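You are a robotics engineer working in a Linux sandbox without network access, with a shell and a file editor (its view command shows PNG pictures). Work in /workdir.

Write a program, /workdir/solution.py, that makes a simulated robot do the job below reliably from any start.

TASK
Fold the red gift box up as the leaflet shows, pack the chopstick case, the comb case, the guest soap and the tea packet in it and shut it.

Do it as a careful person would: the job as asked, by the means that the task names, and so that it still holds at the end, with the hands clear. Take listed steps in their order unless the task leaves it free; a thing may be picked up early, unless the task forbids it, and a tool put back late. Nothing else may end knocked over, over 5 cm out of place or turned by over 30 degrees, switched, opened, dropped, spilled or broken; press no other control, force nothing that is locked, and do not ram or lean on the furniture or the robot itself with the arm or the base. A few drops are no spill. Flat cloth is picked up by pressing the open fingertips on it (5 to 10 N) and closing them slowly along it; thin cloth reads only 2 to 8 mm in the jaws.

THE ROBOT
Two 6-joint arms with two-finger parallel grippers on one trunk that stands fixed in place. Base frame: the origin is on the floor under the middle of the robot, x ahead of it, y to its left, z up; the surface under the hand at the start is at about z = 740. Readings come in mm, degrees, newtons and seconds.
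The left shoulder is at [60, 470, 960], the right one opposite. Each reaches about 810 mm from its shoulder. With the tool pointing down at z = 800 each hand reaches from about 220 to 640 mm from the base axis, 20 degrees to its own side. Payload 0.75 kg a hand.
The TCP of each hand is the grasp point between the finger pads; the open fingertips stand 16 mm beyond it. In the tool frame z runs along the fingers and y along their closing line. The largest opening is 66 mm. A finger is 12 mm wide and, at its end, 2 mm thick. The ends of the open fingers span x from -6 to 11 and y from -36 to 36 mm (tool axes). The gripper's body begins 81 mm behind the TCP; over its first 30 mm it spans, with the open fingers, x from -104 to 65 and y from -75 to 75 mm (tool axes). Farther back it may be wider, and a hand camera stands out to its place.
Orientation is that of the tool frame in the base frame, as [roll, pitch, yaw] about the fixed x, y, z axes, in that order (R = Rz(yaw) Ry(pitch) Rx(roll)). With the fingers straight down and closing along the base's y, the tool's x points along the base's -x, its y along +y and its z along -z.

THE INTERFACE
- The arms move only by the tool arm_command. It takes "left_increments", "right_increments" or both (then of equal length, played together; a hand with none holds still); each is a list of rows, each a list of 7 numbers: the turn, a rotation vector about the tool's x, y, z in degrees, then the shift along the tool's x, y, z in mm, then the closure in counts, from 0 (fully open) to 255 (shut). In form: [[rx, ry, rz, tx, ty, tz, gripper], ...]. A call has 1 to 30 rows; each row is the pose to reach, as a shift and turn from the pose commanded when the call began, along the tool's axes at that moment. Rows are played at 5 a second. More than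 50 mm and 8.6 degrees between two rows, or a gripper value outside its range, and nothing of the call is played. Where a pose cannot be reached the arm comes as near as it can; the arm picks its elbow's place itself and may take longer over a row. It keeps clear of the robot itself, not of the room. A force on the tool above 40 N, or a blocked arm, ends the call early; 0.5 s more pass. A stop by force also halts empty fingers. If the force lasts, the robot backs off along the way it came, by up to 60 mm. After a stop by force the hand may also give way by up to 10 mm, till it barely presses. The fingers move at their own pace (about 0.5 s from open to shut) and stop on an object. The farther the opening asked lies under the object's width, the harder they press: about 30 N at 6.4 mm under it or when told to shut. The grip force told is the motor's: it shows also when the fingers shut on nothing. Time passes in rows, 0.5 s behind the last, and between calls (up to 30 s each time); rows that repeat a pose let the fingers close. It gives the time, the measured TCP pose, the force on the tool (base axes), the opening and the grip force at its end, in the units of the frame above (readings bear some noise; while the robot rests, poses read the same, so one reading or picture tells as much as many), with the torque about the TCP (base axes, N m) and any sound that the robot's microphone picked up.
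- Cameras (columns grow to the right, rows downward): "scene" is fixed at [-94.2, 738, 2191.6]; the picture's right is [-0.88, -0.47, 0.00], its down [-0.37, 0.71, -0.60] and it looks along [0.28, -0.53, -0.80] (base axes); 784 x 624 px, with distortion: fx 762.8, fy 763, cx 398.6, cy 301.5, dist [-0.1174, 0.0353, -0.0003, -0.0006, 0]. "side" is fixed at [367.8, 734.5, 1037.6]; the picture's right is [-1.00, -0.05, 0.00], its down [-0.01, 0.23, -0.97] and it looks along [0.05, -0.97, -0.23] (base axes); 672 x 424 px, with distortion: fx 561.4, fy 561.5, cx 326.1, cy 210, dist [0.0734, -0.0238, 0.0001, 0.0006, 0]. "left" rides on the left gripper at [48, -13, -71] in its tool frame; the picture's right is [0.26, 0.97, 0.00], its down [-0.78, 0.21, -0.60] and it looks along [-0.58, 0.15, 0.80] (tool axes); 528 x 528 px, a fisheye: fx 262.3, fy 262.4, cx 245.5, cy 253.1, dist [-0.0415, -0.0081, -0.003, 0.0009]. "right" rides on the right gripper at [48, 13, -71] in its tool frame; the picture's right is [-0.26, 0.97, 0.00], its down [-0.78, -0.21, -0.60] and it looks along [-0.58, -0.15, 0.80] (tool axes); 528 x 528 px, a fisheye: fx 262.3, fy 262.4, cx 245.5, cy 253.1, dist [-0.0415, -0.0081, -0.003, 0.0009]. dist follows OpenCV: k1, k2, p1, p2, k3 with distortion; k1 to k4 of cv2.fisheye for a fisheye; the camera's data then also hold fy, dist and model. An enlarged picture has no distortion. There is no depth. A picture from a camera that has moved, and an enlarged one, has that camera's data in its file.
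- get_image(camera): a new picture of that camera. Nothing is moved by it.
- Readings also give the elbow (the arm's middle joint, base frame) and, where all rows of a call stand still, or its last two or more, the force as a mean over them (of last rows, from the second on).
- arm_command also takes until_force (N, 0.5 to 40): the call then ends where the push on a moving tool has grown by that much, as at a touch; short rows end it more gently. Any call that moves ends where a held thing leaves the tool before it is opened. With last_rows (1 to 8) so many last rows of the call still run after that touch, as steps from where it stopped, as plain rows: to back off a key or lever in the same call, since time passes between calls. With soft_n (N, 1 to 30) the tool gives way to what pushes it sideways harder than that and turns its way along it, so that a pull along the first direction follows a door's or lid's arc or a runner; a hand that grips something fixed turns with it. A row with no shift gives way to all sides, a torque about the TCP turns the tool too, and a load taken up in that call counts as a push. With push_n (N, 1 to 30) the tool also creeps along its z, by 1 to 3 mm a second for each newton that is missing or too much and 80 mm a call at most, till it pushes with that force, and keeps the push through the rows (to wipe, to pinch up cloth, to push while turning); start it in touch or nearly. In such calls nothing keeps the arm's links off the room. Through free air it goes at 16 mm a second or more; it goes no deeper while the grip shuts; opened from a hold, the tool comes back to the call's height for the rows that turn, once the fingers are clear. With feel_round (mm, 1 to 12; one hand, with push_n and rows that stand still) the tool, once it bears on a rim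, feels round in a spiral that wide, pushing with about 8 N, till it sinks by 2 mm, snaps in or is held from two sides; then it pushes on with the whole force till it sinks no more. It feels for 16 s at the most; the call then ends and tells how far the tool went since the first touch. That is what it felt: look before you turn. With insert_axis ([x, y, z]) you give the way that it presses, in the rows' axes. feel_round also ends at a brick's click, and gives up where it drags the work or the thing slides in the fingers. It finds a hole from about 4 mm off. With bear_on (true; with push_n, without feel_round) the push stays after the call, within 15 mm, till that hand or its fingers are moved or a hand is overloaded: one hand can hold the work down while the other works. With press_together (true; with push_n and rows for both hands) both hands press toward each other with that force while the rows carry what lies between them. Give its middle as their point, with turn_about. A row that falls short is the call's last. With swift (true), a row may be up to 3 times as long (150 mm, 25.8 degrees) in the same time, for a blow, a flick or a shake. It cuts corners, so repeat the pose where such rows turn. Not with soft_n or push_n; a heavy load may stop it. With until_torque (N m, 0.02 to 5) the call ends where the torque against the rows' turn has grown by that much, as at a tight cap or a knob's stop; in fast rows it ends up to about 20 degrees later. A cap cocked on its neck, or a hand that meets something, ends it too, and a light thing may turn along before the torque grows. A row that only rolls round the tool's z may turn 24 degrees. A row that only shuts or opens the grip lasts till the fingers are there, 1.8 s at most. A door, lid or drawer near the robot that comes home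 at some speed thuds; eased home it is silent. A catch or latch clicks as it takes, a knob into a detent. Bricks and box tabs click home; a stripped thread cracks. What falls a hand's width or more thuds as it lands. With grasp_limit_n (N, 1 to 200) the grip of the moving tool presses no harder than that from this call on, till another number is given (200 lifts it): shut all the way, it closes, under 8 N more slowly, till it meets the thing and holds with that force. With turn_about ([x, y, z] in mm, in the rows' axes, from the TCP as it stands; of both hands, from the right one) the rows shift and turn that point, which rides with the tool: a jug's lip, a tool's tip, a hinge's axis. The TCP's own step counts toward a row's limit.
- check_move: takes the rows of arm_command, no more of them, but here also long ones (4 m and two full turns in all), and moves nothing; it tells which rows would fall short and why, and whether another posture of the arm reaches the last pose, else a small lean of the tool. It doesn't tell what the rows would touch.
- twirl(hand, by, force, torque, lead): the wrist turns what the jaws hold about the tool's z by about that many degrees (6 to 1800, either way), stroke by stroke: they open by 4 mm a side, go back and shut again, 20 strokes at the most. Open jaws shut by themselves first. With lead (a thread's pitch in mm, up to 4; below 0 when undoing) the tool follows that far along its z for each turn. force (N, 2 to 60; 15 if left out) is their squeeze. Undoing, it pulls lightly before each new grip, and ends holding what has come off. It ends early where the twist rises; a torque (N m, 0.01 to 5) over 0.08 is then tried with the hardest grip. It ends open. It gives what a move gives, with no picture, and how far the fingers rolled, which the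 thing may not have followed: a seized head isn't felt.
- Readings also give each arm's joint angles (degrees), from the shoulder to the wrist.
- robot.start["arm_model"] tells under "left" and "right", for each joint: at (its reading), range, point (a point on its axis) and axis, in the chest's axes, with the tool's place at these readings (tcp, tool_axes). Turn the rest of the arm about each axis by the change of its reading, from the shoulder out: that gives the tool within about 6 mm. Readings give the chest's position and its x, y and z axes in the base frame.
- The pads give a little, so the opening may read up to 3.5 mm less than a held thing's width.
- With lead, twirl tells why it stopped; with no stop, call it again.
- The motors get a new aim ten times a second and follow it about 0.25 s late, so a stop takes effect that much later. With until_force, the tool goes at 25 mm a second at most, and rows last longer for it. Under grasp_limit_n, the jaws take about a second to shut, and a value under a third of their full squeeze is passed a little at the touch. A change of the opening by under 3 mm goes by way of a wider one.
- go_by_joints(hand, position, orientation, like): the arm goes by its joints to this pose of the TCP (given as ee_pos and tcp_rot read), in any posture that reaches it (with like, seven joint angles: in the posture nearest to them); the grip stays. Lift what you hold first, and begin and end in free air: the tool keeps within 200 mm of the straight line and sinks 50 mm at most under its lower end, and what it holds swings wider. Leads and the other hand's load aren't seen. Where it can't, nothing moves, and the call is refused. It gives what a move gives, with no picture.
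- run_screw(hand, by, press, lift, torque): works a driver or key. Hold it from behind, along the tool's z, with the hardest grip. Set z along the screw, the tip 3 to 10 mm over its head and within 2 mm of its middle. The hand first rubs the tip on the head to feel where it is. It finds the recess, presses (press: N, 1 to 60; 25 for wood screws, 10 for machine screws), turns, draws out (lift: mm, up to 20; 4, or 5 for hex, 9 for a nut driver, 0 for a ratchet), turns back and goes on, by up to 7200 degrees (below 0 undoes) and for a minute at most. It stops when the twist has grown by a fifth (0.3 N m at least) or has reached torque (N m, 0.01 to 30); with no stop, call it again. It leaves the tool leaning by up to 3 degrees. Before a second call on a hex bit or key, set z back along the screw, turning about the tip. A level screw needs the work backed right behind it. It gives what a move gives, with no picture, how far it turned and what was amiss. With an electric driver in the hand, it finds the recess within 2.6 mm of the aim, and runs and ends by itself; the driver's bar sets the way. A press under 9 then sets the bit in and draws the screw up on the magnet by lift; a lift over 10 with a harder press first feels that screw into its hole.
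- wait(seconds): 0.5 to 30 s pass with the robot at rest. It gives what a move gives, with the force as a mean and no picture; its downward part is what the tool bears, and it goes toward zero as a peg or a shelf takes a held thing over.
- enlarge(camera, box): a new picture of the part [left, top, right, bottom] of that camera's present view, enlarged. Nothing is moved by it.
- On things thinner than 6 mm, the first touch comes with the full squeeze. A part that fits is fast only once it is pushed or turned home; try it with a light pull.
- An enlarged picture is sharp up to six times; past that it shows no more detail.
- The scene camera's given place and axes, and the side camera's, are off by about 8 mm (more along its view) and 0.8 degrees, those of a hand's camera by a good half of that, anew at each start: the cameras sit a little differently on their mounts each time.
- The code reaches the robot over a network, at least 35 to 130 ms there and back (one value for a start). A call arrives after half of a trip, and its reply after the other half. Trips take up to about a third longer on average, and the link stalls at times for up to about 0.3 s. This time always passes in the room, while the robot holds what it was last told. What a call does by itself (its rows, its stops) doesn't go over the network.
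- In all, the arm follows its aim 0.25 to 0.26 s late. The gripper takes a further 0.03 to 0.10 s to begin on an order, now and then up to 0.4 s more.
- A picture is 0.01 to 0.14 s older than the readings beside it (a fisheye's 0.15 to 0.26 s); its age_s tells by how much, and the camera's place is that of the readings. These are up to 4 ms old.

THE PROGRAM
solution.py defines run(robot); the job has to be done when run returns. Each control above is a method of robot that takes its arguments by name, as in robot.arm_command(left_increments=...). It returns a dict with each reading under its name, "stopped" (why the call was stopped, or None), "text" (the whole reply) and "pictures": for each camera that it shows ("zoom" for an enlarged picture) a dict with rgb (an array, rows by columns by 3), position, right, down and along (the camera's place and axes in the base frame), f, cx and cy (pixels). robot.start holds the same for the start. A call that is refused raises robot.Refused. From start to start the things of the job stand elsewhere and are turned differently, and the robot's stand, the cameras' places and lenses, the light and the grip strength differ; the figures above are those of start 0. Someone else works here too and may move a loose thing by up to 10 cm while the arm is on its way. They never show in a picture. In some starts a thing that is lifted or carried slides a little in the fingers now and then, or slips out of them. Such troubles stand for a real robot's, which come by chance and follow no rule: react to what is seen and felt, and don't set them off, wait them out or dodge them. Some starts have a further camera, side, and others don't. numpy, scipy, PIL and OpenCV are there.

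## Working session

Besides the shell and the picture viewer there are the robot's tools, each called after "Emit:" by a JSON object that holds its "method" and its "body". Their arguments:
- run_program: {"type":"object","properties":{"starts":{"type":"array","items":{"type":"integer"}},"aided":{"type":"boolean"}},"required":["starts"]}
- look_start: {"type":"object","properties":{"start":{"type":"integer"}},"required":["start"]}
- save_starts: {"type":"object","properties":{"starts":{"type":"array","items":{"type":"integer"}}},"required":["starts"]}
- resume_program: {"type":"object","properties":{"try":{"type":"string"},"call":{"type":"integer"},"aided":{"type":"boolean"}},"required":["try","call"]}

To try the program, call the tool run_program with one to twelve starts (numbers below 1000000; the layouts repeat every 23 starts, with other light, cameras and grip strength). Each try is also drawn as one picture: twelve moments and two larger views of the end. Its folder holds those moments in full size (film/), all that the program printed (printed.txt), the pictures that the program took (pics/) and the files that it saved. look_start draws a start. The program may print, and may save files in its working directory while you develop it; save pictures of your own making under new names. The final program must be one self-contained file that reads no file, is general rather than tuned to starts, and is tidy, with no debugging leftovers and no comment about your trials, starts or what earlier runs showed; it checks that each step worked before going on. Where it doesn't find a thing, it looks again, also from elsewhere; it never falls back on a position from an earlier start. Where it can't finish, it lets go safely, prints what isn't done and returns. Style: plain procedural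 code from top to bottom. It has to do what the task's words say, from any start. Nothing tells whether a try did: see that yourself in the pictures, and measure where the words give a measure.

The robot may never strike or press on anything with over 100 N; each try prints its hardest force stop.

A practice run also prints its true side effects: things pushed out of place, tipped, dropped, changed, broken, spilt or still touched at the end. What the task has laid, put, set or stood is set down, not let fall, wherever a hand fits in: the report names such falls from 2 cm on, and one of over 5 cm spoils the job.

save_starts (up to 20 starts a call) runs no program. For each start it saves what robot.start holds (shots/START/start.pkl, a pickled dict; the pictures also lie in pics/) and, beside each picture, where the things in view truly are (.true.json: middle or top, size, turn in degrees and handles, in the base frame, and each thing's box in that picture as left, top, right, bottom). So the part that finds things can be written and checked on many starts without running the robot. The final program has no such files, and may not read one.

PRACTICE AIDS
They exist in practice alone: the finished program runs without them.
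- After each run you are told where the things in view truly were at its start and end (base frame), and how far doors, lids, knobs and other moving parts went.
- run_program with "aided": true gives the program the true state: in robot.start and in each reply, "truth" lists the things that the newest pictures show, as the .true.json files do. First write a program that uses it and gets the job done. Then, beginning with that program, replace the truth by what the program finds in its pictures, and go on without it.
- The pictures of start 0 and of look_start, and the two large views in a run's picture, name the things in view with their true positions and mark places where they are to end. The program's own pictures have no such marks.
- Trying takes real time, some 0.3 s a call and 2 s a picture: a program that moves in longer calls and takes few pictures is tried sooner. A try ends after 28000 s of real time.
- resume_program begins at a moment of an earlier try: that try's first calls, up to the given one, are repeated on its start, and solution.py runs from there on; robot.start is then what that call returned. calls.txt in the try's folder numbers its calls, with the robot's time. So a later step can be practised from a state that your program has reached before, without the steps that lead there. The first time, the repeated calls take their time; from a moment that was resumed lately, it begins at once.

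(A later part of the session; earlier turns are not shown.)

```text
truly, parts that move: red gift box left front ear turns from 90 (shut) to 0 (open) degrees: -0 at the start, -8.4 to 148.3 on the way, 89.5 at the end; red gift box right back ear turns from 90 (shut) to 0 (open) degrees: 0 at the start, -1.2 to 146.2 on the way, 89.5 at the end; red gift box right outer wall turns from 90 (shut) to 0 (open) degrees: 0 at the start, 0 to 90.4 on the way, 89.5 at the end; red gift box front wall turns from 90 (shut) to 0 (open) degrees: 0 at the start, 0 to 144.8 on the way, 86 at the end; red gift box right wall top turns from 90 (shut) to 0 (open) degrees: 0 at the start, 0 to 129.5 on the way, 88.8 at the end; red gift box right inner wall turns from 90 (shut) to 0 (open) degrees: 0 at the start, 0 to 106.2 on the way, 91.6 at the end; red gift box right lid wing turns from 90 (shut) to 0 (open) degrees: 0 at the start, 0 to 0.7 on the way, 0.2 at the end; red gift box left outer wall turns from 90 (shut) to 0 (open) degrees: 0 at the start, -0.1 to 90.6 on the way, 89.5 at the end
FAILED in pack_things 551 Failed('the comb case does not stay in the hand')

start 84: the program ran to its end; ended at 926 s after 518 calls; force stops 0; side effects: gift box left side is still touched; gift box left inner is still touched; picture: runs/064_start84/film.png
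truly, at the start (base frame, mm): red gift box middle [353.0, -89.0, 741.0], turned -117.0 degrees; chopstick case middle [365.0, 226.0, 748.0], turned -161.0 degrees; red gift box inside top [357.0, -91.0, 742.0], turned -117.0 degrees; comb case middle [396.0, -340.0, 748.0], turned -140.0 degrees; guest soap middle [584.0, 107.0, 749.0], turned -59.0 degrees; tea packet middle [587.0, -325.0, 749.0], turned -44.0 degrees; red gift box left front ear middle [334.0, 58.0, 741.0], turned to -0.0 degrees (shut 90.0, open 0.0); red gift box left outer wall middle [411.0, 27.0, 741.0], turned to 0.0 degrees (shut 90.0, open 0.0); red gift box left wall top middle [425.0, 54.0, 741.0], turned to 0.0 degrees (shut 90.0, open 0.0); red gift box left inner wall middle [439.0, 81.0, 741.0], turned to 0.0 degrees (shut 90.0, open 0.0); red gift box front wall middle [278.0, -51.0, 741.0], turned to 0.0 degrees (shut 90.0, open 0.0); red gift box left back ear middle [482.0, -16.0, 741.0], turned to 0.0 degrees (shut 90.0, open 0.0); red gift box right back ear middle [372.0, -236.0, 741.0], turned to 0.0 degrees (shut 90.0, open 0.0); red gift box right outer wall middle [295.0, -204.0, 741.0], turned to 0.0 degrees (shut 90.0, open 0.0); red gift box right wall top middle [281.0, -232.0, 741.0], turned to 0.0 degrees (shut 90.0, open 0.0); red gift box right inner wall middle [267.0, -259.0, 741.0], turned to 0.0 degrees (shut 90.0, open 0.0)
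truly, at the end (base frame, mm): red gift box middle [412.0, 39.0, 741.0], turned -91.0 degrees; chopstick case middle [365.0, 226.0, 748.0], turned -161.0 degrees; red gift box inside top [416.0, 38.0, 742.0], turned -91.0 degrees; comb case middle [350.0, -391.0, 748.0], turned 180.0 degrees; guest soap middle [271.0, 269.0, 749.0], turned 120.0 degrees; tea packet middle [588.0, -317.0, 749.0], turned -46.0 degrees; red gift box left inner wall middle [414.0, 135.0, 770.0], turned to 84.8 degrees (shut 90.0, open 0.0); red gift box left outer wall middle [414.0, 140.0, 770.0], turned to 89.6 degrees (shut 90.0, open 0.0); red gift box left front ear middle [382.0, 138.0, 769.0], turned to 89.5 degrees (shut 90.0, open 0.0); red gift box left wall top middle [414.0, 137.0, 798.0], turned to 95.7 degrees (shut 90.0, open 0.0); red gift box left back ear middle [447.0, 136.0, 770.0], turned to 89.5 degrees (shut 90.0, open 0.0); red gift box front wall middle [355.0, 40.0, 769.0], turned to 88.1 degrees (shut 90.0, open 0.0); red gift box left lid wing middle [477.0, 151.0, 854.0], turned to 0.7 degrees (shut 90.0, open 0.0); red gift box back wall middle [470.0, 37.0, 770.0], turned to 86.1 degrees (shut 90.0, open 0.0); red gift box lid middle [474.0, 37.0, 853.0], turned to 1.3 degrees (shut 90.0, open 0.0); red gift box right inner wall middle [409.0, -57.0, 771.0], turned to 101.4 degrees (shut 90.0, open 0.0)
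truly, parts that move: red gift box left front ear turns from 90 (shut) to 0 (open) degrees: -0 at the start, -10.2 to 146.7 on the way, 89.5 at the end; red gift box left outer wall turns from 90 (shut) to 0 (open) degrees: 0 at the start, -0.1 to 90.7 on the way, 89.6 at the end; red gift box left wall top turns from 90 (shut) to 0 (open) degrees: 0 at the start, -0.6 to 129.8 on the way, 95.7 at the end; red gift box left inner wall turns from 90 (shut) to 0 (open) degrees: 0 at the start, 0 to 104.4 on the way, 84.8 at the end; red gift box front wall turns from 90 (shut) to 0 (open) degrees: 0 at the start, 0 to 145.7 on the way, 88.1 at the end; red gift box left back ear turns from 90 (shut) to 0 (open) degrees: 0 at the start, -12.2 to 153 on the way, 89.5 at the end; red gift box right back ear turns from 90 (shut) to 0 (open) degrees: 0 at the start, -1.2 to 148.9 on the way, 89.5 at the end; red gift box right outer wall turns from 90 (shut) to 0 (open) degrees: 0 at the start, -0.1 to 91.2 on the way, 89.6 at the end
FAILED in lock_right_side 514 Failed('the right side wall does not click home')

start 85: the program ran to its end; ended at 1172 s after 645 calls; force stops 0; side effects: none; picture: runs/064_start85/film.png
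truly, at the start (base frame, mm): red gift box middle [351.0, -118.0, 741.0], turned -98.0 degrees; chopstick case middle [579.0, 137.0, 748.0], turned -126.0 degrees; red gift box inside top [355.0, -119.0, 742.0], turned -98.0 degrees; comb case middle [437.0, -411.0, 748.0], turned 9.0 degrees; guest soap middle [293.0, 176.0, 749.0], turned 155.0 degrees; tea packet middle [473.0, -508.0, 749.0], turned 62.0 degrees; red gift box right back ear middle [415.0, -252.0, 741.0], turned to 0.0 degrees (shut 90.0, open 0.0); red gift box right inner wall middle [323.0, -307.0, 741.0], turned to 0.0 degrees (shut 90.0, open 0.0); red gift box right wall top middle [327.0, -277.0, 741.0], turned to 0.0 degrees (shut 90.0, open 0.0); red gift box right outer wall middle [332.0, -246.0, 741.0], turned to 0.0 degrees (shut 90.0, open 0.0); red gift box right lid wing middle [502.0, -256.0, 741.0], turned to 0.0 degrees (shut 90.0, open 0.0); red gift box left front ear middle [287.0, 16.0, 741.0], turned to -0.0 degrees (shut 90.0, open 0.0); red gift box left outer wall middle [370.0, 10.0, 741.0], turned to 0.0 degrees (shut 90.0, open 0.0); red gift box left wall top middle [374.0, 40.0, 741.0], turned to 0.0 degrees (shut 90.0, open 0.0); red gift box front wall middle [268.0, -106.0, 741.0], turned to 0.0 degrees (shut 90.0, open 0.0); red gift box left inner wall middle [379.0, 70.0, 741.0], turned to 0.0 degrees (shut 90.0, open 0.0)
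truly, at the end (base frame, mm): red gift box middle [340.0, -38.0, 741.0], turned -90.0 degrees; chopstick case middle [326.0, -39.0, 768.0], turned 89.0 degrees; red gift box inside top [344.0, -38.0, 742.0], turned -90.0 degrees; comb case middle [337.0, -35.0, 750.0], turned 179.0 degrees; guest soap middle [340.0, 20.0, 751.0], turned 177.0 degrees; knurled post middle [325.0, 345.0, 780.0], turned 90.0 degrees; knurled post middle [415.0, 345.0, 780.0], turned 90.0 degrees; red gift box right wall top middle [339.0, -137.0, 798.0], turned to 90.7 degrees (shut 90.0, open 0.0); red gift box left wall top middle [340.0, 60.0, 798.0], turned to 91.5 degrees (shut 90.0, open 0.0); red gift box right outer wall middle [339.0, -139.0, 770.0], turned to 89.5 degrees (shut 90.0, open 0.0); red gift box right lid wing middle [342.0, -131.0, 775.0], turned to 88.9 degrees (shut 90.0, open 0.0); red gift box left outer wall middle [340.0, 63.0, 770.0], turned to 89.5 degrees (shut 90.0, open 0.0); red gift box right back ear middle [372.0, -137.0, 769.0], turned to 89.5 degrees (shut 90.0, open 0.0); red gift box right inner wall middle [339.0, -134.0, 770.0], turned to 88.8 degrees (shut 90.0, open 0.0); red gift box left lid wing middle [343.0, 54.0, 775.0], turned to 90.6 degrees (shut 90.0, open 0.0); red gift box left back ear middle [373.0, 60.0, 769.0], turned to 89.5 degrees (shut 90.0, open 0.0)
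truly, parts that move: red gift box right back ear turns from 90 (shut) to 0 (open) degrees: 0 at the start, -1.2 to 150.4 on the way, 89.5 at the end; red gift box right inner wall turns from 90 (shut) to 0 (open) degrees: 0 at the start, 0 to 102.7 on the way, 88.8 at the end; red gift box right wall top turns from 90 (shut) to 0 (open) degrees: 0 at the start, 0 to 130.9 on the way, 90.7 at the end; red gift box right outer wall turns from 90 (shut) to 0 (open) degrees: 0 at the start, -0.1 to 90.2 on the way, 89.5 at the end; red gift box right lid wing turns from 90 (shut) to 0 (open) degrees: 0 at the start, -1.7 to 149.4 on the way, 88.9 at the end; red gift box left front ear turns from 90 (shut) to 0 (open) degrees: -0 at the start, -6 to 148.4 on the way, 89.5 at the end; red gift box left outer wall turns from 90 (shut) to 0 (open) degrees: 0 at the start, -0.2 to 90.9 on the way, 89.5 at the end; red gift box left wall top turns from 90 (shut) to 0 (open) degrees: 0 at the start, -1.2 to 127.7 on the way, 91.5 at the end
DONE 1172 cpu 31

start 86: the program ran to its end; ended at 322 s after 248 calls; force stops 0; side effects: gift box is still touched; picture: runs/064_start86/film.png
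truly, at the start (base frame, mm): red gift box middle [377.0, -44.0, 741.0], turned -111.0 degrees; chopstick case middle [419.0, 248.0, 748.0], turned -123.0 degrees; red gift box inside top [381.0, -45.0, 742.0], turned -111.0 degrees; comb case middle [341.0, -398.0, 748.0], turned -85.0 degrees; guest soap middle [535.0, 134.0, 749.0], turned -54.0 degrees; tea packet middle [544.0, -312.0, 749.0], turned 7.0 degrees; red gift box right back ear middle [410.0, -188.0, 741.0], turned to 0.0 degrees (shut 90.0, open 0.0); red gift box right inner wall middle [309.0, -222.0, 741.0], turned to 0.0 degrees (shut 90.0, open 0.0); red gift box right wall top middle [320.0, -193.0, 741.0], turned to 0.0 degrees (shut 90.0, open 0.0); red gift box right outer wall middle [331.0, -165.0, 741.0], turned to 0.0 degrees (shut 90.0, open 0.0); red gift box right lid wing middle [495.0, -211.0, 741.0], turned to 0.0 degrees (shut 90.0, open 0.0); red gift box front wall middle [299.0, -14.0, 741.0], turned to 0.0 degrees (shut 90.0, open 0.0); red gift box right front ear middle [256.0, -129.0, 741.0], turned to -0.0 degrees (shut 90.0, open 0.0); red gift box left front ear middle [344.0, 101.0, 741.0], turned to -0.0 degrees (shut 90.0, open 0.0); red gift box back wall middle [456.0, -74.0, 741.0], turned to -0.0 degrees (shut 90.0, open 0.0); red gift box left outer wall middle [424.0, 77.0, 741.0], turned to 0.0 degrees (shut 90.0, open 0.0)
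truly, at the end (base frame, mm): red gift box middle [369.0, -97.0, 741.0], turned -90.0 degrees; chopstick case middle [419.0, 248.0, 748.0], turned -123.0 degrees; red gift box inside top [373.0, -97.0, 742.0], turned -90.0 degrees; comb case middle [347.0, -394.0, 748.0], turned -179.0 degrees; guest soap middle [266.0, 164.0, 749.0], turned 179.0 degrees; tea packet middle [544.0, -312.0, 749.0], turned 7.0 degrees; red gift box back wall middle [453.0, -97.0, 741.0], turned to 0.0 degrees (shut 90.0, open 0.0); red gift box front wall middle [284.0, -97.0, 741.0], turned to 0.1 degrees (shut 90.0, open 0.0); red gift box left outer wall middle [369.0, 33.0, 741.0], turned to 0.0 degrees (shut 90.0, open 0.0); red gift box left back ear middle [451.0, 26.0, 741.0], turned to 0.1 degrees (shut 90.0, open 0.0); red gift box left front ear middle [286.0, 26.0, 741.0], turned to 0.0 degrees (shut 90.0, open 0.0); red gift box left wall top middle [369.0, 64.0, 741.0], turned to 0.3 degrees (shut 90.0, open 0.0); red gift box right outer wall middle [369.0, -225.0, 747.0], turned to 12.4 degrees (shut 90.0, open 0.0); red gift box right back ear middle [452.0, -220.0, 741.0], turned to 0.0 degrees (shut 90.0, open 0.0); red gift box lid middle [536.0, -96.0, 741.0], turned to -0.0 degrees (shut 90.0, open 0.0); red gift box right front ear middle [286.0, -220.0, 741.0], turned to 0.0 degrees (shut 90.0, open 0.0)
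truly, parts that move: red gift box right back ear turns from 90 (shut) to 0 (open) degrees: 0 at the start, 0 to 0.1 on the way, 0 at the end; red gift box right inner wall turns from 90 (shut) to 0 (open) degrees: 0 at the start, 0 to 17.2 on the way, 5.4 at the end; red gift box right wall top turns from 90 (shut) to 0 (open) degrees: 0 at the start, 0 to 32.4 on the way, 14.6 at the end; red gift box right outer wall turns from 90 (shut) to 0 (open) degrees: 0 at the start, -0.1 to 33.5 on the way, 12.4 at the end; red gift box right lid wing turns from 90 (shut) to 0 (open) degrees: 0 at the start, 0 to 0 on the way, 0 at the end; red gift box front wall turns from 90 (shut) to 0 (open) degrees: 0 at the start, 0 to 0.1 on the way, 0.1 at the end; red gift box right front ear turns from 90 (shut) to 0 (open) degrees: -0 at the start, -0 to -0 on the way, 0 at the end; red gift box left front ear turns from 90 (shut) to 0 (open) degrees: -0 at the start, -0 to -0 on the way, 0 at the end
FAILED in raise_right_flap 244 Failed('could not raise the right flap')

start 87: the program ran to its end; ended at 747 s after 437 calls; force stops 0; side effects: gift box is still touched; picture: runs/064_start87/film.png
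truly, at the start (base frame, mm): red gift box middle [355.0, -90.0, 741.0], turned -119.0 degrees; chopstick case middle [388.0, 246.0, 748.0], turned 0.0 degrees; red gift box inside top [359.0, -92.0, 742.0], turned -119.0 degrees; comb case middle [558.0, -391.0, 748.0], turned 171.0 degrees; guest soap middle [577.0, 145.0, 749.0], turned -137.0 degrees; tea packet middle [335.0, -456.0, 749.0], turned -17.0 degrees; red gift box left front ear middle [343.0, 58.0, 741.0], turned to -0.0 degrees (shut 90.0, open 0.0); red gift box left outer wall middle [418.0, 23.0, 741.0], turned to 0.0 degrees (shut 90.0, open 0.0); red gift box left wall top middle [433.0, 50.0, 741.0], turned to 0.0 degrees (shut 90.0, open 0.0); red gift box front wall middle [282.0, -49.0, 741.0], turned to 0.0 degrees (shut 90.0, open 0.0); red gift box left inner wall middle [448.0, 77.0, 741.0], turned to 0.0 degrees (shut 90.0, open 0.0); red gift box left back ear middle [488.0, -23.0, 741.0], turned to 0.0 degrees (shut 90.0, open 0.0); red gift box right lid wing middle [448.0, -272.0, 741.0], turned to 0.0 degrees (shut 90.0, open 0.0); red gift box back wall middle [429.0, -131.0, 741.0], turned to -0.0 degrees (shut 90.0, open 0.0); red gift box right back ear middle [368.0, -238.0, 741.0], turned to 0.0 degrees (shut 90.0, open 0.0); red gift box right front ear middle [223.0, -157.0, 741.0], turned to -0.0 degrees (shut 90.0, open 0.0)
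truly, at the end (base frame, mm): red gift box middle [369.0, -84.0, 741.0], turned -84.0 degrees; chopstick case middle [388.0, 246.0, 748.0], turned 0.0 degrees; red gift box inside top [373.0, -83.0, 742.0], turned -84.0 degrees; comb case middle [560.0, -372.0, 748.0], turned 171.0 degrees; guest soap middle [270.0, 163.0, 749.0], turned 0.0 degrees; tea packet middle [335.0, -456.0, 749.0], turned -17.0 degrees; red gift box right front ear middle [322.0, -212.0, 768.0], turned to -0.6 degrees (shut 90.0, open 0.0); red gift box right outer wall middle [382.0, -212.0, 741.0], turned to 0.4 degrees (shut 90.0, open 0.0); red gift box front wall middle [311.0, -89.0, 769.0], turned to 84.0 degrees (shut 90.0, open 0.0); red gift box right wall top middle [385.0, -243.0, 743.0], turned to 37.1 degrees (shut 90.0, open 0.0); red gift box right back ear middle [440.0, -200.0, 768.0], turned to -0.8 degrees (shut 90.0, open 0.0); red gift box back wall middle [428.0, -78.0, 769.0], turned to 84.0 degrees (shut 90.0, open 0.0); red gift box right inner wall middle [387.0, -265.0, 763.0], turned to 5.2 degrees (shut 90.0, open 0.0); red gift box right lid wing middle [447.0, -190.0, 854.0], turned to 0.5 degrees (shut 90.0, open 0.0); red gift box lid middle [436.0, -77.0, 852.0], turned to 0.8 degrees (shut 90.0, open 0.0); red gift box left front ear middle [325.0, 12.0, 770.0], turned to 87.4 degrees (shut 90.0, open 0.0)
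truly, parts that move: red gift box left front ear turns from 90 (shut) to 0 (open) degrees: -0 at the start, -6.4 to 147.7 on the way, 87.4 at the end; red gift box left outer wall turns from 90 (shut) to 0 (open) degrees: 0 at the start, -0.1 to 90.4 on the way, 51.6 at the end; red gift box left wall top turns from 90 (shut) to 0 (open) degrees: 0 at the start, -10.3 to 129.5 on the way, 23.1 at the end; red gift box front wall turns from 90 (shut) to 0 (open) degrees: 0 at the start, 0 to 143.1 on the way, 84 at the end; red gift box left inner wall turns from 90 (shut) to 0 (open) degrees: 0 at the start, 0 to 138.4 on the way, 80.4 at the end; red gift box left back ear turns from 90 (shut) to 0 (open) degrees: 0 at the start, -11.9 to 147.4 on the way, 87.2 at the end; red gift box right lid wing turns from 90 (shut) to 0 (open) degrees: 0 at the start, 0 to 0.9 on the way, 0.5 at the end; red gift box back wall turns from 90 (shut) to 0 (open) degrees: -0 at the start, -0.8 to 85.8 on the way, 84 at the end
FAILED in lock_left_side 433 Failed('the left side wall does not click home')

start 88: the program ran to its end; ended at 823 s after 460 calls; force stops 0; side effects: gift box is still touched; picture: runs/064_start88/film.png
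truly, at the start (base frame, mm): red gift box middle [340.0, -159.0, 741.0], turned -112.0 degrees; chopstick case middle [463.0, 164.0, 748.0], turned -68.0 degrees; red gift box inside top [344.0, -161.0, 742.0], turned -112.0 degrees; comb case middle [558.0, -307.0, 750.0], turned 17.0 degrees; guest soap middle [601.0, 106.0, 749.0], turned 36.0 degrees; tea packet middle [585.0, -427.0, 749.0], turned -54.0 degrees; red gift box left inner wall middle [410.0, 18.0, 741.0], turned to -0.0 degrees (shut 90.0, open 0.0); red gift box left front ear middle [308.0, -15.0, 741.0], turned to -0.0 degrees (shut 90.0, open 0.0); red gift box left wall top middle [399.0, -10.0, 741.0], turned to -0.0 degrees (shut 90.0, open 0.0); red gift box left outer wall middle [388.0, -39.0, 741.0], turned to -0.0 degrees (shut 90.0, open 0.0); red gift box left back ear middle [462.0, -76.0, 741.0], turned to 0.0 degrees (shut 90.0, open 0.0); red gift box front wall middle [262.0, -128.0, 741.0], turned to 0.0 degrees (shut 90.0, open 0.0); red gift box right back ear middle [372.0, -304.0, 741.0], turned to 0.0 degrees (shut 90.0, open 0.0); red gift box right outer wall middle [292.0, -280.0, 741.0], turned to 0.0 degrees (shut 90.0, open 0.0); red gift box right wall top middle [281.0, -309.0, 741.0], turned to -0.0 degrees (shut 90.0, open 0.0); red gift box right inner wall middle [270.0, -337.0, 741.0], turned to -0.0 degrees (shut 90.0, open 0.0)
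truly, at the end (base frame, mm): red gift box middle [361.0, -95.0, 741.0], turned -90.0 degrees; chopstick case middle [280.0, 204.0, 748.0], turned -121.0 degrees; red gift box inside top [365.0, -95.0, 742.0], turned -90.0 degrees; comb case middle [297.0, -423.0, 748.0], turned 0.0 degrees; guest soap middle [386.0, 206.0, 749.0], turned -178.0 degrees; tea packet middle [585.0, -427.0, 749.0], turned -54.0 degrees; red gift box right front ear middle [302.0, -218.0, 768.0], turned to -0.6 degrees (shut 90.0, open 0.0); red gift box right outer wall middle [360.0, -224.0, 741.0], turned to 0.5 degrees (shut 90.0, open 0.0); red gift box front wall middle [302.0, -95.0, 769.0], turned to 84.9 degrees (shut 90.0, open 0.0); red gift box right wall top middle [360.0, -255.0, 743.0], turned to 37.8 degrees (shut 90.0, open 0.0); red gift box right back ear middle [420.0, -218.0, 768.0], turned to -0.8 degrees (shut 90.0, open 0.0); red gift box back wall middle [420.0, -95.0, 769.0], turned to 83.1 degrees (shut 90.0, open 0.0); red gift box right inner wall middle [360.0, -276.0, 764.0], turned to 6.0 degrees (shut 90.0, open 0.0); red gift box right lid wing middle [430.0, -209.0, 854.0], turned to 0.2 degrees (shut 90.0, open 0.0); red gift box lid middle [431.0, -95.0, 852.0], turned to -0.6 degrees (shut 90.0, open 0.0); red gift box left front ear middle [327.0, 5.0, 770.0], turned to 87.6 degrees (shut 90.0, open 0.0)
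truly, parts that move: red gift box left inner wall turns from 90 (shut) to 0 (open) degrees: -0 at the start, -0 to 132.7 on the way, 79 at the end; red gift box left front ear turns from 90 (shut) to 0 (open) degrees: -0 at the start, -10.3 to 147.4 on the way, 87.6 at the end; red gift box left wall top turns from 90 (shut) to 0 (open) degrees: -0 at the start, -13.9 to 129.5 on the way, 23.2 at the end; red gift box left outer wall turns from 90 (shut) to 0 (open) degrees: -0 at the start, -0.1 to 90.4 on the way, 51.6 at the end; red gift box left back ear turns from 90 (shut) to 0 (open) degrees: 0 at the start, -9.1 to 149.7 on the way, 87.3 at the end; red gift box front wall turns from 90 (shut) to 0 (open) degrees: 0 at the start, 0 to 145.7 on the way, 84.9 at the end; red gift box right back ear turns from 90 (shut) to 0 (open) degrees: 0 at the start, -1.2 to 0.2 on the way, -0.8 at the end; red gift box right outer wall turns from 90 (shut) to 0 (open) degrees: 0 at the start, 0 to 11.6 on the way, 0.5 at the end
FAILED in lock_left_side 456 Failed('the left side wall does not click home')

start 89: the program ran to its end; ended at 1328 s after 705 calls; force stops 0; side effects: none; picture: runs/064_start89/film.png
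truly, at the start (base frame, mm): red gift box middle [368.0, -181.0, 741.0], turned -103.0 degrees; chopstick case middle [363.0, 216.0, 748.0], turned 136.0 degrees; red gift box inside top [372.0, -182.0, 742.0], turned -103.0 degrees; comb case middle [435.0, -442.0, 748.0], turned -139.0 degrees; guest soap middle [604.0, 91.0, 749.0], turned -6.0 degrees; tea packet middle [589.0, -301.0, 751.0], turned -154.0 degrees; red gift box left inner wall middle [412.0, 4.0, 741.0], turned to -0.0 degrees (shut 90.0, open 0.0); red gift box left wall top middle [405.0, -25.0, 741.0], turned to -0.0 degrees (shut 90.0, open 0.0); red gift box left front ear middle [316.0, -42.0, 741.0], turned to -0.0 degrees (shut 90.0, open 0.0); red gift box left outer wall middle [398.0, -55.0, 741.0], turned to -0.0 degrees (shut 90.0, open 0.0); red gift box left back ear middle [477.0, -81.0, 741.0], turned to 0.0 degrees (shut 90.0, open 0.0); red gift box right back ear middle [420.0, -320.0, 741.0], turned to 0.0 degrees (shut 90.0, open 0.0); red gift box right lid wing middle [506.0, -331.0, 741.0], turned to 0.0 degrees (shut 90.0, open 0.0); red gift box front wall middle [286.0, -161.0, 741.0], turned to 0.0 degrees (shut 90.0, open 0.0); red gift box right outer wall middle [338.0, -307.0, 741.0], turned to 0.0 degrees (shut 90.0, open 0.0); red gift box right wall top middle [331.0, -337.0, 741.0], turned to -0.0 degrees (shut 90.0, open 0.0)
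truly, at the end (base frame, mm): red gift box middle [317.0, 0.0, 741.0], turned -93.0 degrees; chopstick case middle [311.0, -4.0, 768.0], turned -93.0 degrees; red gift box inside top [321.0, 0.0, 742.0], turned -93.0 degrees; comb case middle [324.0, -1.0, 750.0], turned -3.0 degrees; guest soap middle [325.0, 53.0, 751.0], turned -5.0 degrees; tea packet middle [319.0, -53.0, 751.0], turned 178.0 degrees; red gift box left lid wing middle [341.0, 92.0, 847.0], turned to 88.5 degrees (shut 90.0, open 0.0); knurled post middle [325.0, 345.0, 780.0], turned 90.0 degrees; red gift box left wall top middle [322.0, 99.0, 798.0], turned to 90.4 degrees (shut 90.0, open 0.0); red gift box right lid wing middle [332.0, -95.0, 847.0], turned to 87.2 degrees (shut 90.0, open 0.0); red gift box tuck flap middle [319.0, 0.0, 910.0], turned to 62.6 degrees (shut 90.0, open 0.0); knurled post middle [415.0, 345.0, 780.0], turned 90.0 degrees; red gift box left outer wall middle [322.0, 101.0, 770.0], turned to 89.5 degrees (shut 90.0, open 0.0); red gift box left front ear middle [288.0, 100.0, 770.0], turned to 89.5 degrees (shut 90.0, open 0.0); red gift box left inner wall middle [322.0, 96.0, 770.0], turned to 89.3 degrees (shut 90.0, open 0.0); red gift box left back ear middle [353.0, 97.0, 767.0], turned to 89.5 degrees (shut 90.0, open 0.0)
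truly, parts that move: red gift box left inner wall turns from 90 (shut) to 0 (open) degrees: -0 at the start, -0 to 104.9 on the way, 89.3 at the end; red gift box left wall top turns from 90 (shut) to 0 (open) degrees: -0 at the start, -1.3 to 127.9 on the way, 90.4 at the end; red gift box left front ear turns from 90 (shut) to 0 (open) degrees: -0 at the start, -3.6 to 146.9 on the way, 89.5 at the end; red gift box left outer wall turns from 90 (shut) to 0 (open) degrees: -0 at the start, -0.1 to 91.1 on the way, 89.5 at the end; red gift box left back ear turns from 90 (shut) to 0 (open) degrees: 0 at the start, -12.8 to 151.5 on the way, 89.5 at the end; red gift box right back ear turns from 90 (shut) to 0 (open) degrees: 0 at the start, -1.2 to 147.2 on the way, 89.5 at the end; red gift box right lid wing turns from 90 (shut) to 0 (open) degrees: 0 at the start, 0 to 146.7 on the way, 87.2 at the end; red gift box front wall turns from 90 (shut) to 0 (open) degrees: 0 at the start, 0 to 140.7 on the way, 85 at the end
DONE 1328 cpu 35

start 90: the program ran to its end; ended at 741 s after 443 calls; force stops 0; side effects: gift box is still touched; picture: runs/064_start90/film.png
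truly, at the start (base frame, mm): red gift box middle [362.0, -182.0, 741.0], turned -57.0 degrees; chopstick case middle [386.0, 152.0, 748.0], turned 177.0 degrees; red gift box inside top [366.0, -180.0, 742.0], turned -57.0 degrees; comb case middle [308.0, -419.0, 748.0], turned -32.0 degrees; guest soap middle [333.0, 262.0, 749.0], turned -5.0 degrees; tea packet middle [590.0, -396.0, 749.0], turned 65.0 degrees; red gift box left inner wall middle [257.0, -23.0, 741.0], turned to 0.0 degrees (shut 90.0, open 0.0); red gift box left wall top middle [274.0, -49.0, 741.0], turned to 0.0 degrees (shut 90.0, open 0.0); red gift box left outer wall middle [291.0, -74.0, 741.0], turned to 0.0 degrees (shut 90.0, open 0.0); red gift box left back ear middle [364.0, -34.0, 741.0], turned to 0.0 degrees (shut 90.0, open 0.0); red gift box left front ear middle [225.0, -126.0, 741.0], turned to -0.0 degrees (shut 90.0, open 0.0); red gift box right front ear middle [361.0, -331.0, 741.0], turned to -0.0 degrees (shut 90.0, open 0.0); red gift box right outer wall middle [434.0, -291.0, 741.0], turned to 0.0 degrees (shut 90.0, open 0.0); red gift box front wall middle [292.0, -229.0, 741.0], turned to 0.0 degrees (shut 90.0, open 0.0); red gift box left lid wing middle [441.0, 6.0, 741.0], turned to 0.0 degrees (shut 90.0, open 0.0); red gift box right wall top middle [451.0, -316.0, 741.0], turned to 0.0 degrees (shut 90.0, open 0.0)
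truly, at the end (base frame, mm): red gift box middle [368.0, -98.0, 741.0], turned -87.0 degrees; chopstick case middle [389.0, 206.0, 748.0], turned 179.0 degrees; red gift box inside top [372.0, -98.0, 742.0], turned -87.0 degrees; comb case middle [308.0, -419.0, 748.0], turned -32.0 degrees; guest soap middle [333.0, 262.0, 749.0], turned -5.0 degrees; tea packet middle [590.0, -396.0, 749.0], turned 65.0 degrees; red gift box right front ear middle [315.0, -224.0, 768.0], turned to -0.7 degrees (shut 90.0, open 0.0); red gift box right outer wall middle [375.0, -228.0, 741.0], turned to 0.6 degrees (shut 90.0, open 0.0); red gift box front wall middle [309.0, -102.0, 769.0], turned to 82.6 degrees (shut 90.0, open 0.0); red gift box right wall top middle [376.0, -258.0, 743.0], turned to 36.2 degrees (shut 90.0, open 0.0); red gift box right back ear middle [434.0, -218.0, 768.0], turned to -0.8 degrees (shut 90.0, open 0.0); red gift box back wall middle [428.0, -95.0, 769.0], turned to 82.2 degrees (shut 90.0, open 0.0); red gift box right inner wall middle [378.0, -281.0, 763.0], turned to 5.1 degrees (shut 90.0, open 0.0); red gift box right lid wing middle [444.0, -208.0, 854.0], turned to 0.5 degrees (shut 90.0, open 0.0); red gift box lid middle [438.0, -95.0, 852.0], turned to 1.0 degrees (shut 90.0, open 0.0); red gift box left front ear middle [328.0, 0.0, 771.0], turned to 85.8 degrees (shut 90.0, open 0.0)
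truly, parts that move: red gift box left inner wall turns from 90 (shut) to 0 (open) degrees: 0 at the start, 0 to 129.6 on the way, 75.8 at the end; red gift box left wall top turns from 90 (shut) to 0 (open) degrees: 0 at the start, -21 to 125.7 on the way, 16.6 at the end; red gift box left outer wall turns from 90 (shut) to 0 (open) degrees: 0 at the start, -0.1 to 90.4 on the way, 51.1 at the end; red gift box left back ear turns from 90 (shut) to 0 (open) degrees: 0 at the start, -11.8 to 126.5 on the way, 81.2 at the end; red gift box left front ear turns from 90 (shut) to 0 (open) degrees: -0 at the start, -5.5 to 144.5 on the way, 85.8 at the end; red gift box right front ear turns from 90 (shut) to 0 (open) degrees: -0 at the start, -5.5 to -0 on the way, -0.7 at the end; red gift box right outer wall turns from 90 (shut) to 0 (open) degrees: 0 at the start, -0.1 to 13.5 on the way, 0.6 at the end; red gift box front wall turns from 90 (shut) to 0 (open) degrees: 0 at the start, 0 to 142.3 on the way, 82.6 at the end
FAILED in lock_left_side 439 Failed('the left side wall does not click home')

start 91: the program ran to its end; ended at 1207 s after 682 calls; force stops 0; side effects: none; picture: runs/064_start91/film.png
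truly, at the start (base frame, mm): red gift box middle [370.0, -95.0, 741.0], turned -59.0 degrees; chopstick case middle [339.0, 176.0, 748.0], turned 7.0 degrees; red gift box inside top [374.0, -93.0, 742.0], turned -59.0 degrees; comb case middle [590.0, -310.0, 748.0], turned -53.0 degrees; guest soap middle [451.0, 260.0, 749.0], turned -89.0 degrees; tea packet middle [350.0, -512.0, 749.0], turned 3.0 degrees; red gift box right front ear middle [363.0, -243.0, 741.0], turned to -0.0 degrees (shut 90.0, open 0.0); red gift box right outer wall middle [437.0, -206.0, 741.0], turned to 0.0 degrees (shut 90.0, open 0.0); red gift box right wall top middle [453.0, -233.0, 741.0], turned to 0.0 degrees (shut 90.0, open 0.0); red gift box right inner wall middle [469.0, -258.0, 741.0], turned to 0.0 degrees (shut 90.0, open 0.0); red gift box left inner wall middle [272.0, 68.0, 741.0], turned to 0.0 degrees (shut 90.0, open 0.0); red gift box left wall top middle [287.0, 42.0, 741.0], turned to 0.0 degrees (shut 90.0, open 0.0); red gift box left outer wall middle [303.0, 16.0, 741.0], turned to 0.0 degrees (shut 90.0, open 0.0); red gift box front wall middle [298.0, -139.0, 741.0], turned to 0.0 degrees (shut 90.0, open 0.0); red gift box right back ear middle [505.0, -158.0, 741.0], turned to 0.0 degrees (shut 90.0, open 0.0); red gift box left back ear middle [378.0, 53.0, 741.0], turned to 0.0 degrees (shut 90.0, open 0.0)
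truly, at the end (base frame, mm): red gift box middle [345.0, -33.0, 741.0], turned -90.0 degrees; chopstick case middle [334.0, -32.0, 768.0], turned 91.0 degrees; red gift box inside top [349.0, -33.0, 742.0], turned -90.0 degrees; comb case middle [348.0, -32.0, 750.0], turned 1.0 degrees; guest soap middle [346.0, 19.0, 751.0], turned 179.0 degrees; tea packet middle [342.0, -87.0, 751.0], turned 180.0 degrees; knurled post middle [325.0, 345.0, 780.0], turned 90.0 degrees; knurled post middle [415.0, 345.0, 780.0], turned 90.0 degrees; red gift box left wall top middle [346.0, 66.0, 798.0], turned to 90.9 degrees (shut 90.0, open 0.0); red gift box right wall top middle [345.0, -131.0, 798.0], turned to 90.7 degrees (shut 90.0, open 0.0); red gift box left outer wall middle [346.0, 68.0, 770.0], turned to 89.5 degrees (shut 90.0, open 0.0); red gift box right outer wall middle [345.0, -134.0, 770.0], turned to 89.5 degrees (shut 90.0, open 0.0); red gift box left lid wing middle [347.0, 59.0, 775.0], turned to 93.0 degrees (shut 90.0, open 0.0); offer board middle [542.0, 360.0, 815.0], turned -90.0 degrees; red gift box left inner wall middle [346.0, 64.0, 770.0], turned to 89.1 degrees (shut 90.0, open 0.0); red gift box left back ear middle [378.0, 66.0, 768.0], turned to 89.5 degrees (shut 90.0, open 0.0)
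truly, parts that move: red gift box right front ear turns from 90 (shut) to 0 (open) degrees: -0 at the start, -11.2 to 146.4 on the way, 89.5 at the end; red gift box right outer wall turns from 90 (shut) to 0 (open) degrees: 0 at the start, -0.1 to 90.2 on the way, 89.5 at the end; red gift box right wall top turns from 90 (shut) to 0 (open) degrees: 0 at the start, 0 to 129.5 on the way, 90.7 at the end; red gift box right inner wall turns from 90 (shut) to 0 (open) degrees: 0 at the start, 0 to 104.9 on the way, 88.9 at the end; red gift box left inner wall turns from 90 (shut) to 0 (open) degrees: 0 at the start, 0 to 105.7 on the way, 89.1 at the end; red gift box left wall top turns from 90 (shut) to 0 (open) degrees: 0 at the start, -0.7 to 130.4 on the way, 90.9 at the end; red gift box left outer wall turns from 90 (shut) to 0 (open) degrees: 0 at the start, -0.1 to 90.4 on the way, 89.5 at the end; red gift box front wall turns from 90 (shut) to 0 (open) degrees: 0 at the start, 0 to 146.2 on the way, 85.7 at the end
DONE 1207 cpu 33

start 96: the program ran to its end; ended at 785 s after 454 calls; force stops 0; side effects: gift box is still touched; picture: runs/064_start96/film.png
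truly, at the start (base frame, mm): red gift box middle [375.0, -106.0, 741.0], turned -63.0 degrees; chopstick case middle [261.0, 217.0, 748.0], turned -87.0 degrees; red gift box inside top [378.0, -104.0, 742.0], turned -63.0 degrees; comb case middle [298.0, -530.0, 748.0], turned 37.0 degrees; guest soap middle [610.0, 84.0, 750.0], turned -140.0 degrees; tea packet middle [474.0, -404.0, 749.0], turned 13.0 degrees; red gift box right front ear middle [357.0, -253.0, 741.0], turned to -0.0 degrees (shut 90.0, open 0.0); red gift box right wall top middle [448.0, -248.0, 741.0], turned to -0.0 degrees (shut 90.0, open 0.0); red gift box right outer wall middle [434.0, -221.0, 741.0], turned to -0.0 degrees (shut 90.0, open 0.0); red gift box right inner wall middle [461.0, -275.0, 741.0], turned to -0.0 degrees (shut 90.0, open 0.0); red gift box front wall middle [300.0, -144.0, 741.0], turned to 0.0 degrees (shut 90.0, open 0.0); red gift box right back ear middle [504.0, -177.0, 741.0], turned to 0.0 degrees (shut 90.0, open 0.0); red gift box left wall top middle [301.0, 37.0, 741.0], turned to 0.0 degrees (shut 90.0, open 0.0); red gift box left outer wall middle [315.0, 10.0, 741.0], turned to 0.0 degrees (shut 90.0, open 0.0); red gift box left inner wall middle [288.0, 64.0, 741.0], turned to 0.0 degrees (shut 90.0, open 0.0); red gift box left front ear middle [245.0, -34.0, 741.0], turned to -0.0 degrees (shut 90.0, open 0.0)
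truly, at the end (base frame, mm): red gift box middle [370.0, -94.0, 741.0], turned -87.0 degrees; chopstick case middle [261.0, 217.0, 748.0], turned -87.0 degrees; red gift box inside top [374.0, -94.0, 742.0], turned -87.0 degrees; comb case middle [298.0, -530.0, 748.0], turned 37.0 degrees; guest soap middle [329.0, 210.0, 749.0], turned 3.0 degrees; tea packet middle [351.0, -403.0, 749.0], turned 0.0 degrees; red gift box right front ear middle [318.0, -220.0, 768.0], turned to -0.6 degrees (shut 90.0, open 0.0); red gift box right outer wall middle [377.0, -223.0, 741.0], turned to 0.2 degrees (shut 90.0, open 0.0); red gift box front wall middle [311.0, -97.0, 769.0], turned to 83.7 degrees (shut 90.0, open 0.0); red gift box right wall top middle [379.0, -253.0, 743.0], turned to 37.6 degrees (shut 90.0, open 0.0); red gift box right back ear middle [436.0, -213.0, 768.0], turned to -0.8 degrees (shut 90.0, open 0.0); red gift box back wall middle [429.0, -90.0, 769.0], turned to 83.2 degrees (shut 90.0, open 0.0); red gift box right inner wall middle [380.0, -275.0, 763.0], turned to 5.7 degrees (shut 90.0, open 0.0); red gift box right lid wing middle [445.0, -203.0, 854.0], turned to 0.3 degrees (shut 90.0, open 0.0); red gift box lid middle [439.0, -90.0, 852.0], turned to 0.2 degrees (shut 90.0, open 0.0); red gift box left front ear middle [330.0, 3.0, 770.0], turned to 87.8 degrees (shut 90.0, open 0.0)
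truly, parts that move: red gift box right front ear turns from 90 (shut) to 0 (open) degrees: -0 at the start, -7.2 to 0.1 on the way, -0.6 at the end; red gift box right wall top turns from 90 (shut) to 0 (open) degrees: -0 at the start, -0 to 71.1 on the way, 37.6 at the end; red gift box right outer wall turns from 90 (shut) to 0 (open) degrees: -0 at the start, -0 to 13.4 on the way, 0.2 at the end; red gift box right inner wall turns from 90 (shut) to 0 (open) degrees: -0 at the start, -0 to 19.2 on the way, 5.7 at the end; red gift box front wall turns from 90 (shut) to 0 (open) degrees: 0 at the start, 0 to 144.2 on the way, 83.7 at the end; red gift box right back ear turns from 90 (shut) to 0 (open) degrees: 0 at the start, -1.2 to 0.2 on the way, -0.8 at the end; red gift box left wall top turns from 90 (shut) to 0 (open) degrees: 0 at the start, -14.8 to 126.7 on the way, 22.1 at the end; red gift box left outer wall turns from 90 (shut) to 0 (open) degrees: 0 at the start, -0.1 to 90.4 on the way, 51.7 at the end
FAILED in lock_left_side 450 Failed('the left side wall does not click home')
```

```bash
cd /workdir; for r in runs/064_*; do echo "== ${r:5}"; grep -E "\] knee" $r/dev.txt | sed -E 's/.*\) //; s/ [A-Za-z]+=[0-9]+\?//g' | head -2; grep -E '\] (-1 47|-2 46|-1 37|-1 27|-1 17|-1 10) ' $r/dev.txt | head -12 | sed -E 's/.*\] (-[0-9]+ [0-9]+) \[ *([-0-9.]+) +([-0-9.]+) +([-0-9.]+) *\].*outer=([-0-9.]+).*top=([-0-9.]+).*inner=([-0-9.]+).*/\3,\4:\6\/\7/' | tr '\n' ' '; echo; done
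```

```text
== 064_start81
back=85? front=86 Lbackear=90 Lfrontear=84 Linner=6 Louter=19 Ltop=72 Rtop=38
back=88? Lbackear=90 Lfrontear=90 Linner=92 Louter=90 Ltop=89 Rbackear=48 Rfrontear=88 Rinner=5 Rtop=70
76.4,66.1:71.4/5.6 82.3,58.3:71.3/5.6 81.1,48.2:85.9/6.6 81.3,36.9:95.2/19.0 87.1,20.:100.6/48.0 88.5,12.9:102.2/55.5 -78.2,65.2:109.1/10.9 -80.6,60.6:109.1/4.7 -80.2,47.9:109.1/4.7 -82.8,33.2:70.6/4.7 -88.1,18.8:70.6/4.7 -90.3,11.4:70.6/4.7 
== 064_start82
back=85? front=85 Lbackear=88 Lfrontear=87 Linner=7 Louter=20 Ltop=68 Rtop=39
77.8,65.4:60.5/6.5 82.,64.4:62.4/11.0 83.9,55.5:77.4/13.4 83.5,40.8:-6.7/119.7 78.8,37.8:-5.3/119.5 78.2,35.4:-8.0/124.7 77.2,64.9:28.9/75.3 82.2,60.:28.8/75.2 80.7,47.8:28.6/75.1 83.3,32.7:40.0/86.8 86.8,19.8:50.6/98.5 89.2,12.6:56.2/103.7 
== 064_start83
back=85? front=87 Lbackear=89 Lfrontear=88 Linner=5 Louter=18 Ltop=72 Rtop=36
back=85? Lbackear=90 Lfrontear=90 Linner=91 Louter=90 Ltop=90 Rbackear=87 Rfrontear=89 Rinner=6 Router=16 Rtop=74
77.,64.8:71.6/4.9 82.6,58.5:71.6/4.9 80.1,47.7:85.9/6.4 82.6,34.4:95.9/22.1 87.2,20.4:103.4/43.1 89.8,12.:103.8/54.8 -77.4,67.1:72.9/6.2 -81.2,61.:72.9/6.2 -79.5,49.1:85.6/7.2 -80.5,35.5:100.6/16.6 -84.8,21.9:102.6/43.5 -87.1,13.3:102.6/56.2 
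== 064_start84
back=86? front=86 Lbackear=91 Lfrontear=87 Linner=6 Louter=19 Ltop=73 Rtop=36
back=86? Lbackear=90 Lfrontear=90 Linner=89 Louter=90 Ltop=91 Rbackear=89 Rfrontear=89 Rinner=7 Router=13 Rtop=72
77.1,66.7:72.5/6.2 82.5,59.:72.4/6.2 79.4,49.3:82.7/7.0 81.5,36.1:92.2/22.6 86.5,21.3:98.2/48.1 89.4,16.9:102.3/53.6 -76.,74.2:72.0/6.8 -77.8,70.8:72.0/6.8 -70.7,68.6:72.0/6.8 -74.2,46.5:76.9/23.6 -75.5,46.3:32.4/80.5 -76.,46.5:16.0/100.8 
== 064_start85
back=84? front=85 Lbackear=89 Lfrontear=88 Linner=5 Louter=18 Ltop=72 Rtop=38
back=86? Lbackear=90 Lfrontear=90 Linner=90 Louter=90 Ltop=90 Rbackear=89 Rfrontear=88 Rinner=6 Router=14 Rtop=74
78.4,65.7:71.7/4.8 81.5,61.7:71.4/4.8 81.5,48.5:86.4/7.7 83.,35.8:88.7/28.8 87.4,21.6:95.2/51.5 89.3,14.3:101.0/56.7 -78.,66.7:73.5/5.4 -82.6,58.3:74.3/5.4 -80.2,48.4:89.1/6.5 -81.2,35.7:99.3/18.4 -85.8,21.6:100.1/47.6 -88.2,12.7:100.1/59.6 
== 064_start86

== 064_start87
back=86? front=85 Lbackear=88 Lfrontear=88 Linner=4 Louter=19 Ltop=73 Rtop=38
79.2,64.1:61.7/4.5 80.2,64.1:60.4/7.5 89.5,46.:90.7/12.6 83.7,39.6:-10.3/120.8 78.8,36.7:-10.1/120.7 76.5,34.7:-9.6/120.7 77.4,63.2:20.9/79.8 79.8,60.5:20.9/79.7 81.1,46.:22.8/79.9 82.9,32.9:36.5/90.1 87.6,18.3:47.9/101.4 89.3,9.8:52.9/107.9 
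== 064_start88
back=85? front=87 Lbackear=89 Lfrontear=87 Linner=4 Louter=19 Ltop=73 Rtop=38
78.7,64.6:62.1/4.3 79.9,64.1:61.4/7.8 88.6,50.:87.0/13.1 84.3,40.:-13.9/126.7 79.7,37.:-12.1/125.8 77.7,35.3:-11.1/125.7 77.9,64.3:24.6/78.7 80.7,60.2:24.6/78.7 81.1,46.9:24.3/78.5 84.,32.5:36.0/90.2 87.9,18.4:46.9/102.4 90.1,10.7:52.7/108.1 
== 064_start89
back=85? front=84 Lbackear=90 Lfrontear=85 Linner=3 Louter=20 Ltop=73 Rtop=39
back=86? Lbackear=90 Lfrontear=90 Linner=91 Louter=90 Ltop=89 Rbackear=88 Rfrontear=88 Rinner=5 Router=15 Rtop=72
76.3,66.5:70.7/3.7 81.,60.:70.0/3.7 79.4,49.2:79.3/9.3 82.2,36.7:85.6/29.7 87.6,20.8:92.2/55.5 89.2,12.3:97.8/59.5 -74.9,75.6:71.9/5.1 -82.3,62.9:71.7/5.0 -80.2,50.1:88.8/6.2 -80.7,38.2:81.6/35.5 -84.2,22.3:98.3/46.1 -87.3,14.7:99.7/59.7 
== 064_start90
back=84? front=85 Lbackear=75 Lfrontear=86 Linner=4 Louter=18 Ltop=71 Lwing=6 Rtop=36
79.6,63.1:63.1/3.7 82.5,62.:66.0/6.1 89.3,50.4:81.2/17.0 83.,45.:-17.5/121.3 76.4,42.2:-13.8/117.6 73.6,40.9:-13.1/116.9 78.3,63.3:5.9/75.3 80.1,61.:5.9/75.2 82.3,46.4:21.2/81.1 83.1,32.5:29.0/96.2 88.5,18.4:44.2/107.0 90.,10.2:50.1/110.6 
== 064_start91
back=86? front=86 Lbackear=90 Lfrontear=89 Linner=5 Louter=18 Ltop=74 Rtop=38
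back=86? Lbackear=90 Lfrontear=90 Linner=90 Louter=90 Ltop=90 Rbackear=86 Rfrontear=87 Rinner=6 Router=15 Rtop=73
77.9,65.:73.3/4.7 83.5,57.1:73.5/4.7 80.5,47.4:86.0/6.6 81.9,35.4:97.3/18.6 89.9,19.:101.6/50.0 89.3,12.4:102.9/55.8 -78.1,66.:72.8/5.9 -82.6,58.7:72.7/5.9 -81.8,47.9:90.1/7.2 -81.9,35.5:99.3/18.4 -85.7,20.3:100.0/47.2 -88.1,12.9:100.6/57.9 
== 064_start96
back=86? front=86 Lbackear=88 Lfrontear=86 Linner=5 Louter=19 Ltop=71 Rtop=38
78.4,65.3:60.3/5.1 81.1,64.6:59.4/10.2 87.3,51.1:82.4/15.2 84.,41.2:-14.8/126.0 78.7,38.1:-14.4/126.0 77.1,36.3:-12.8/125.4 77.,64.2:21.9/77.3 81.1,58.2:21.7/77.2 80.4,46.5:22.4/77.7 83.4,32.6:34.5/91.9 86.8,19.9:45.2/103.6 89.2,11.6:50.9/109.5 
```

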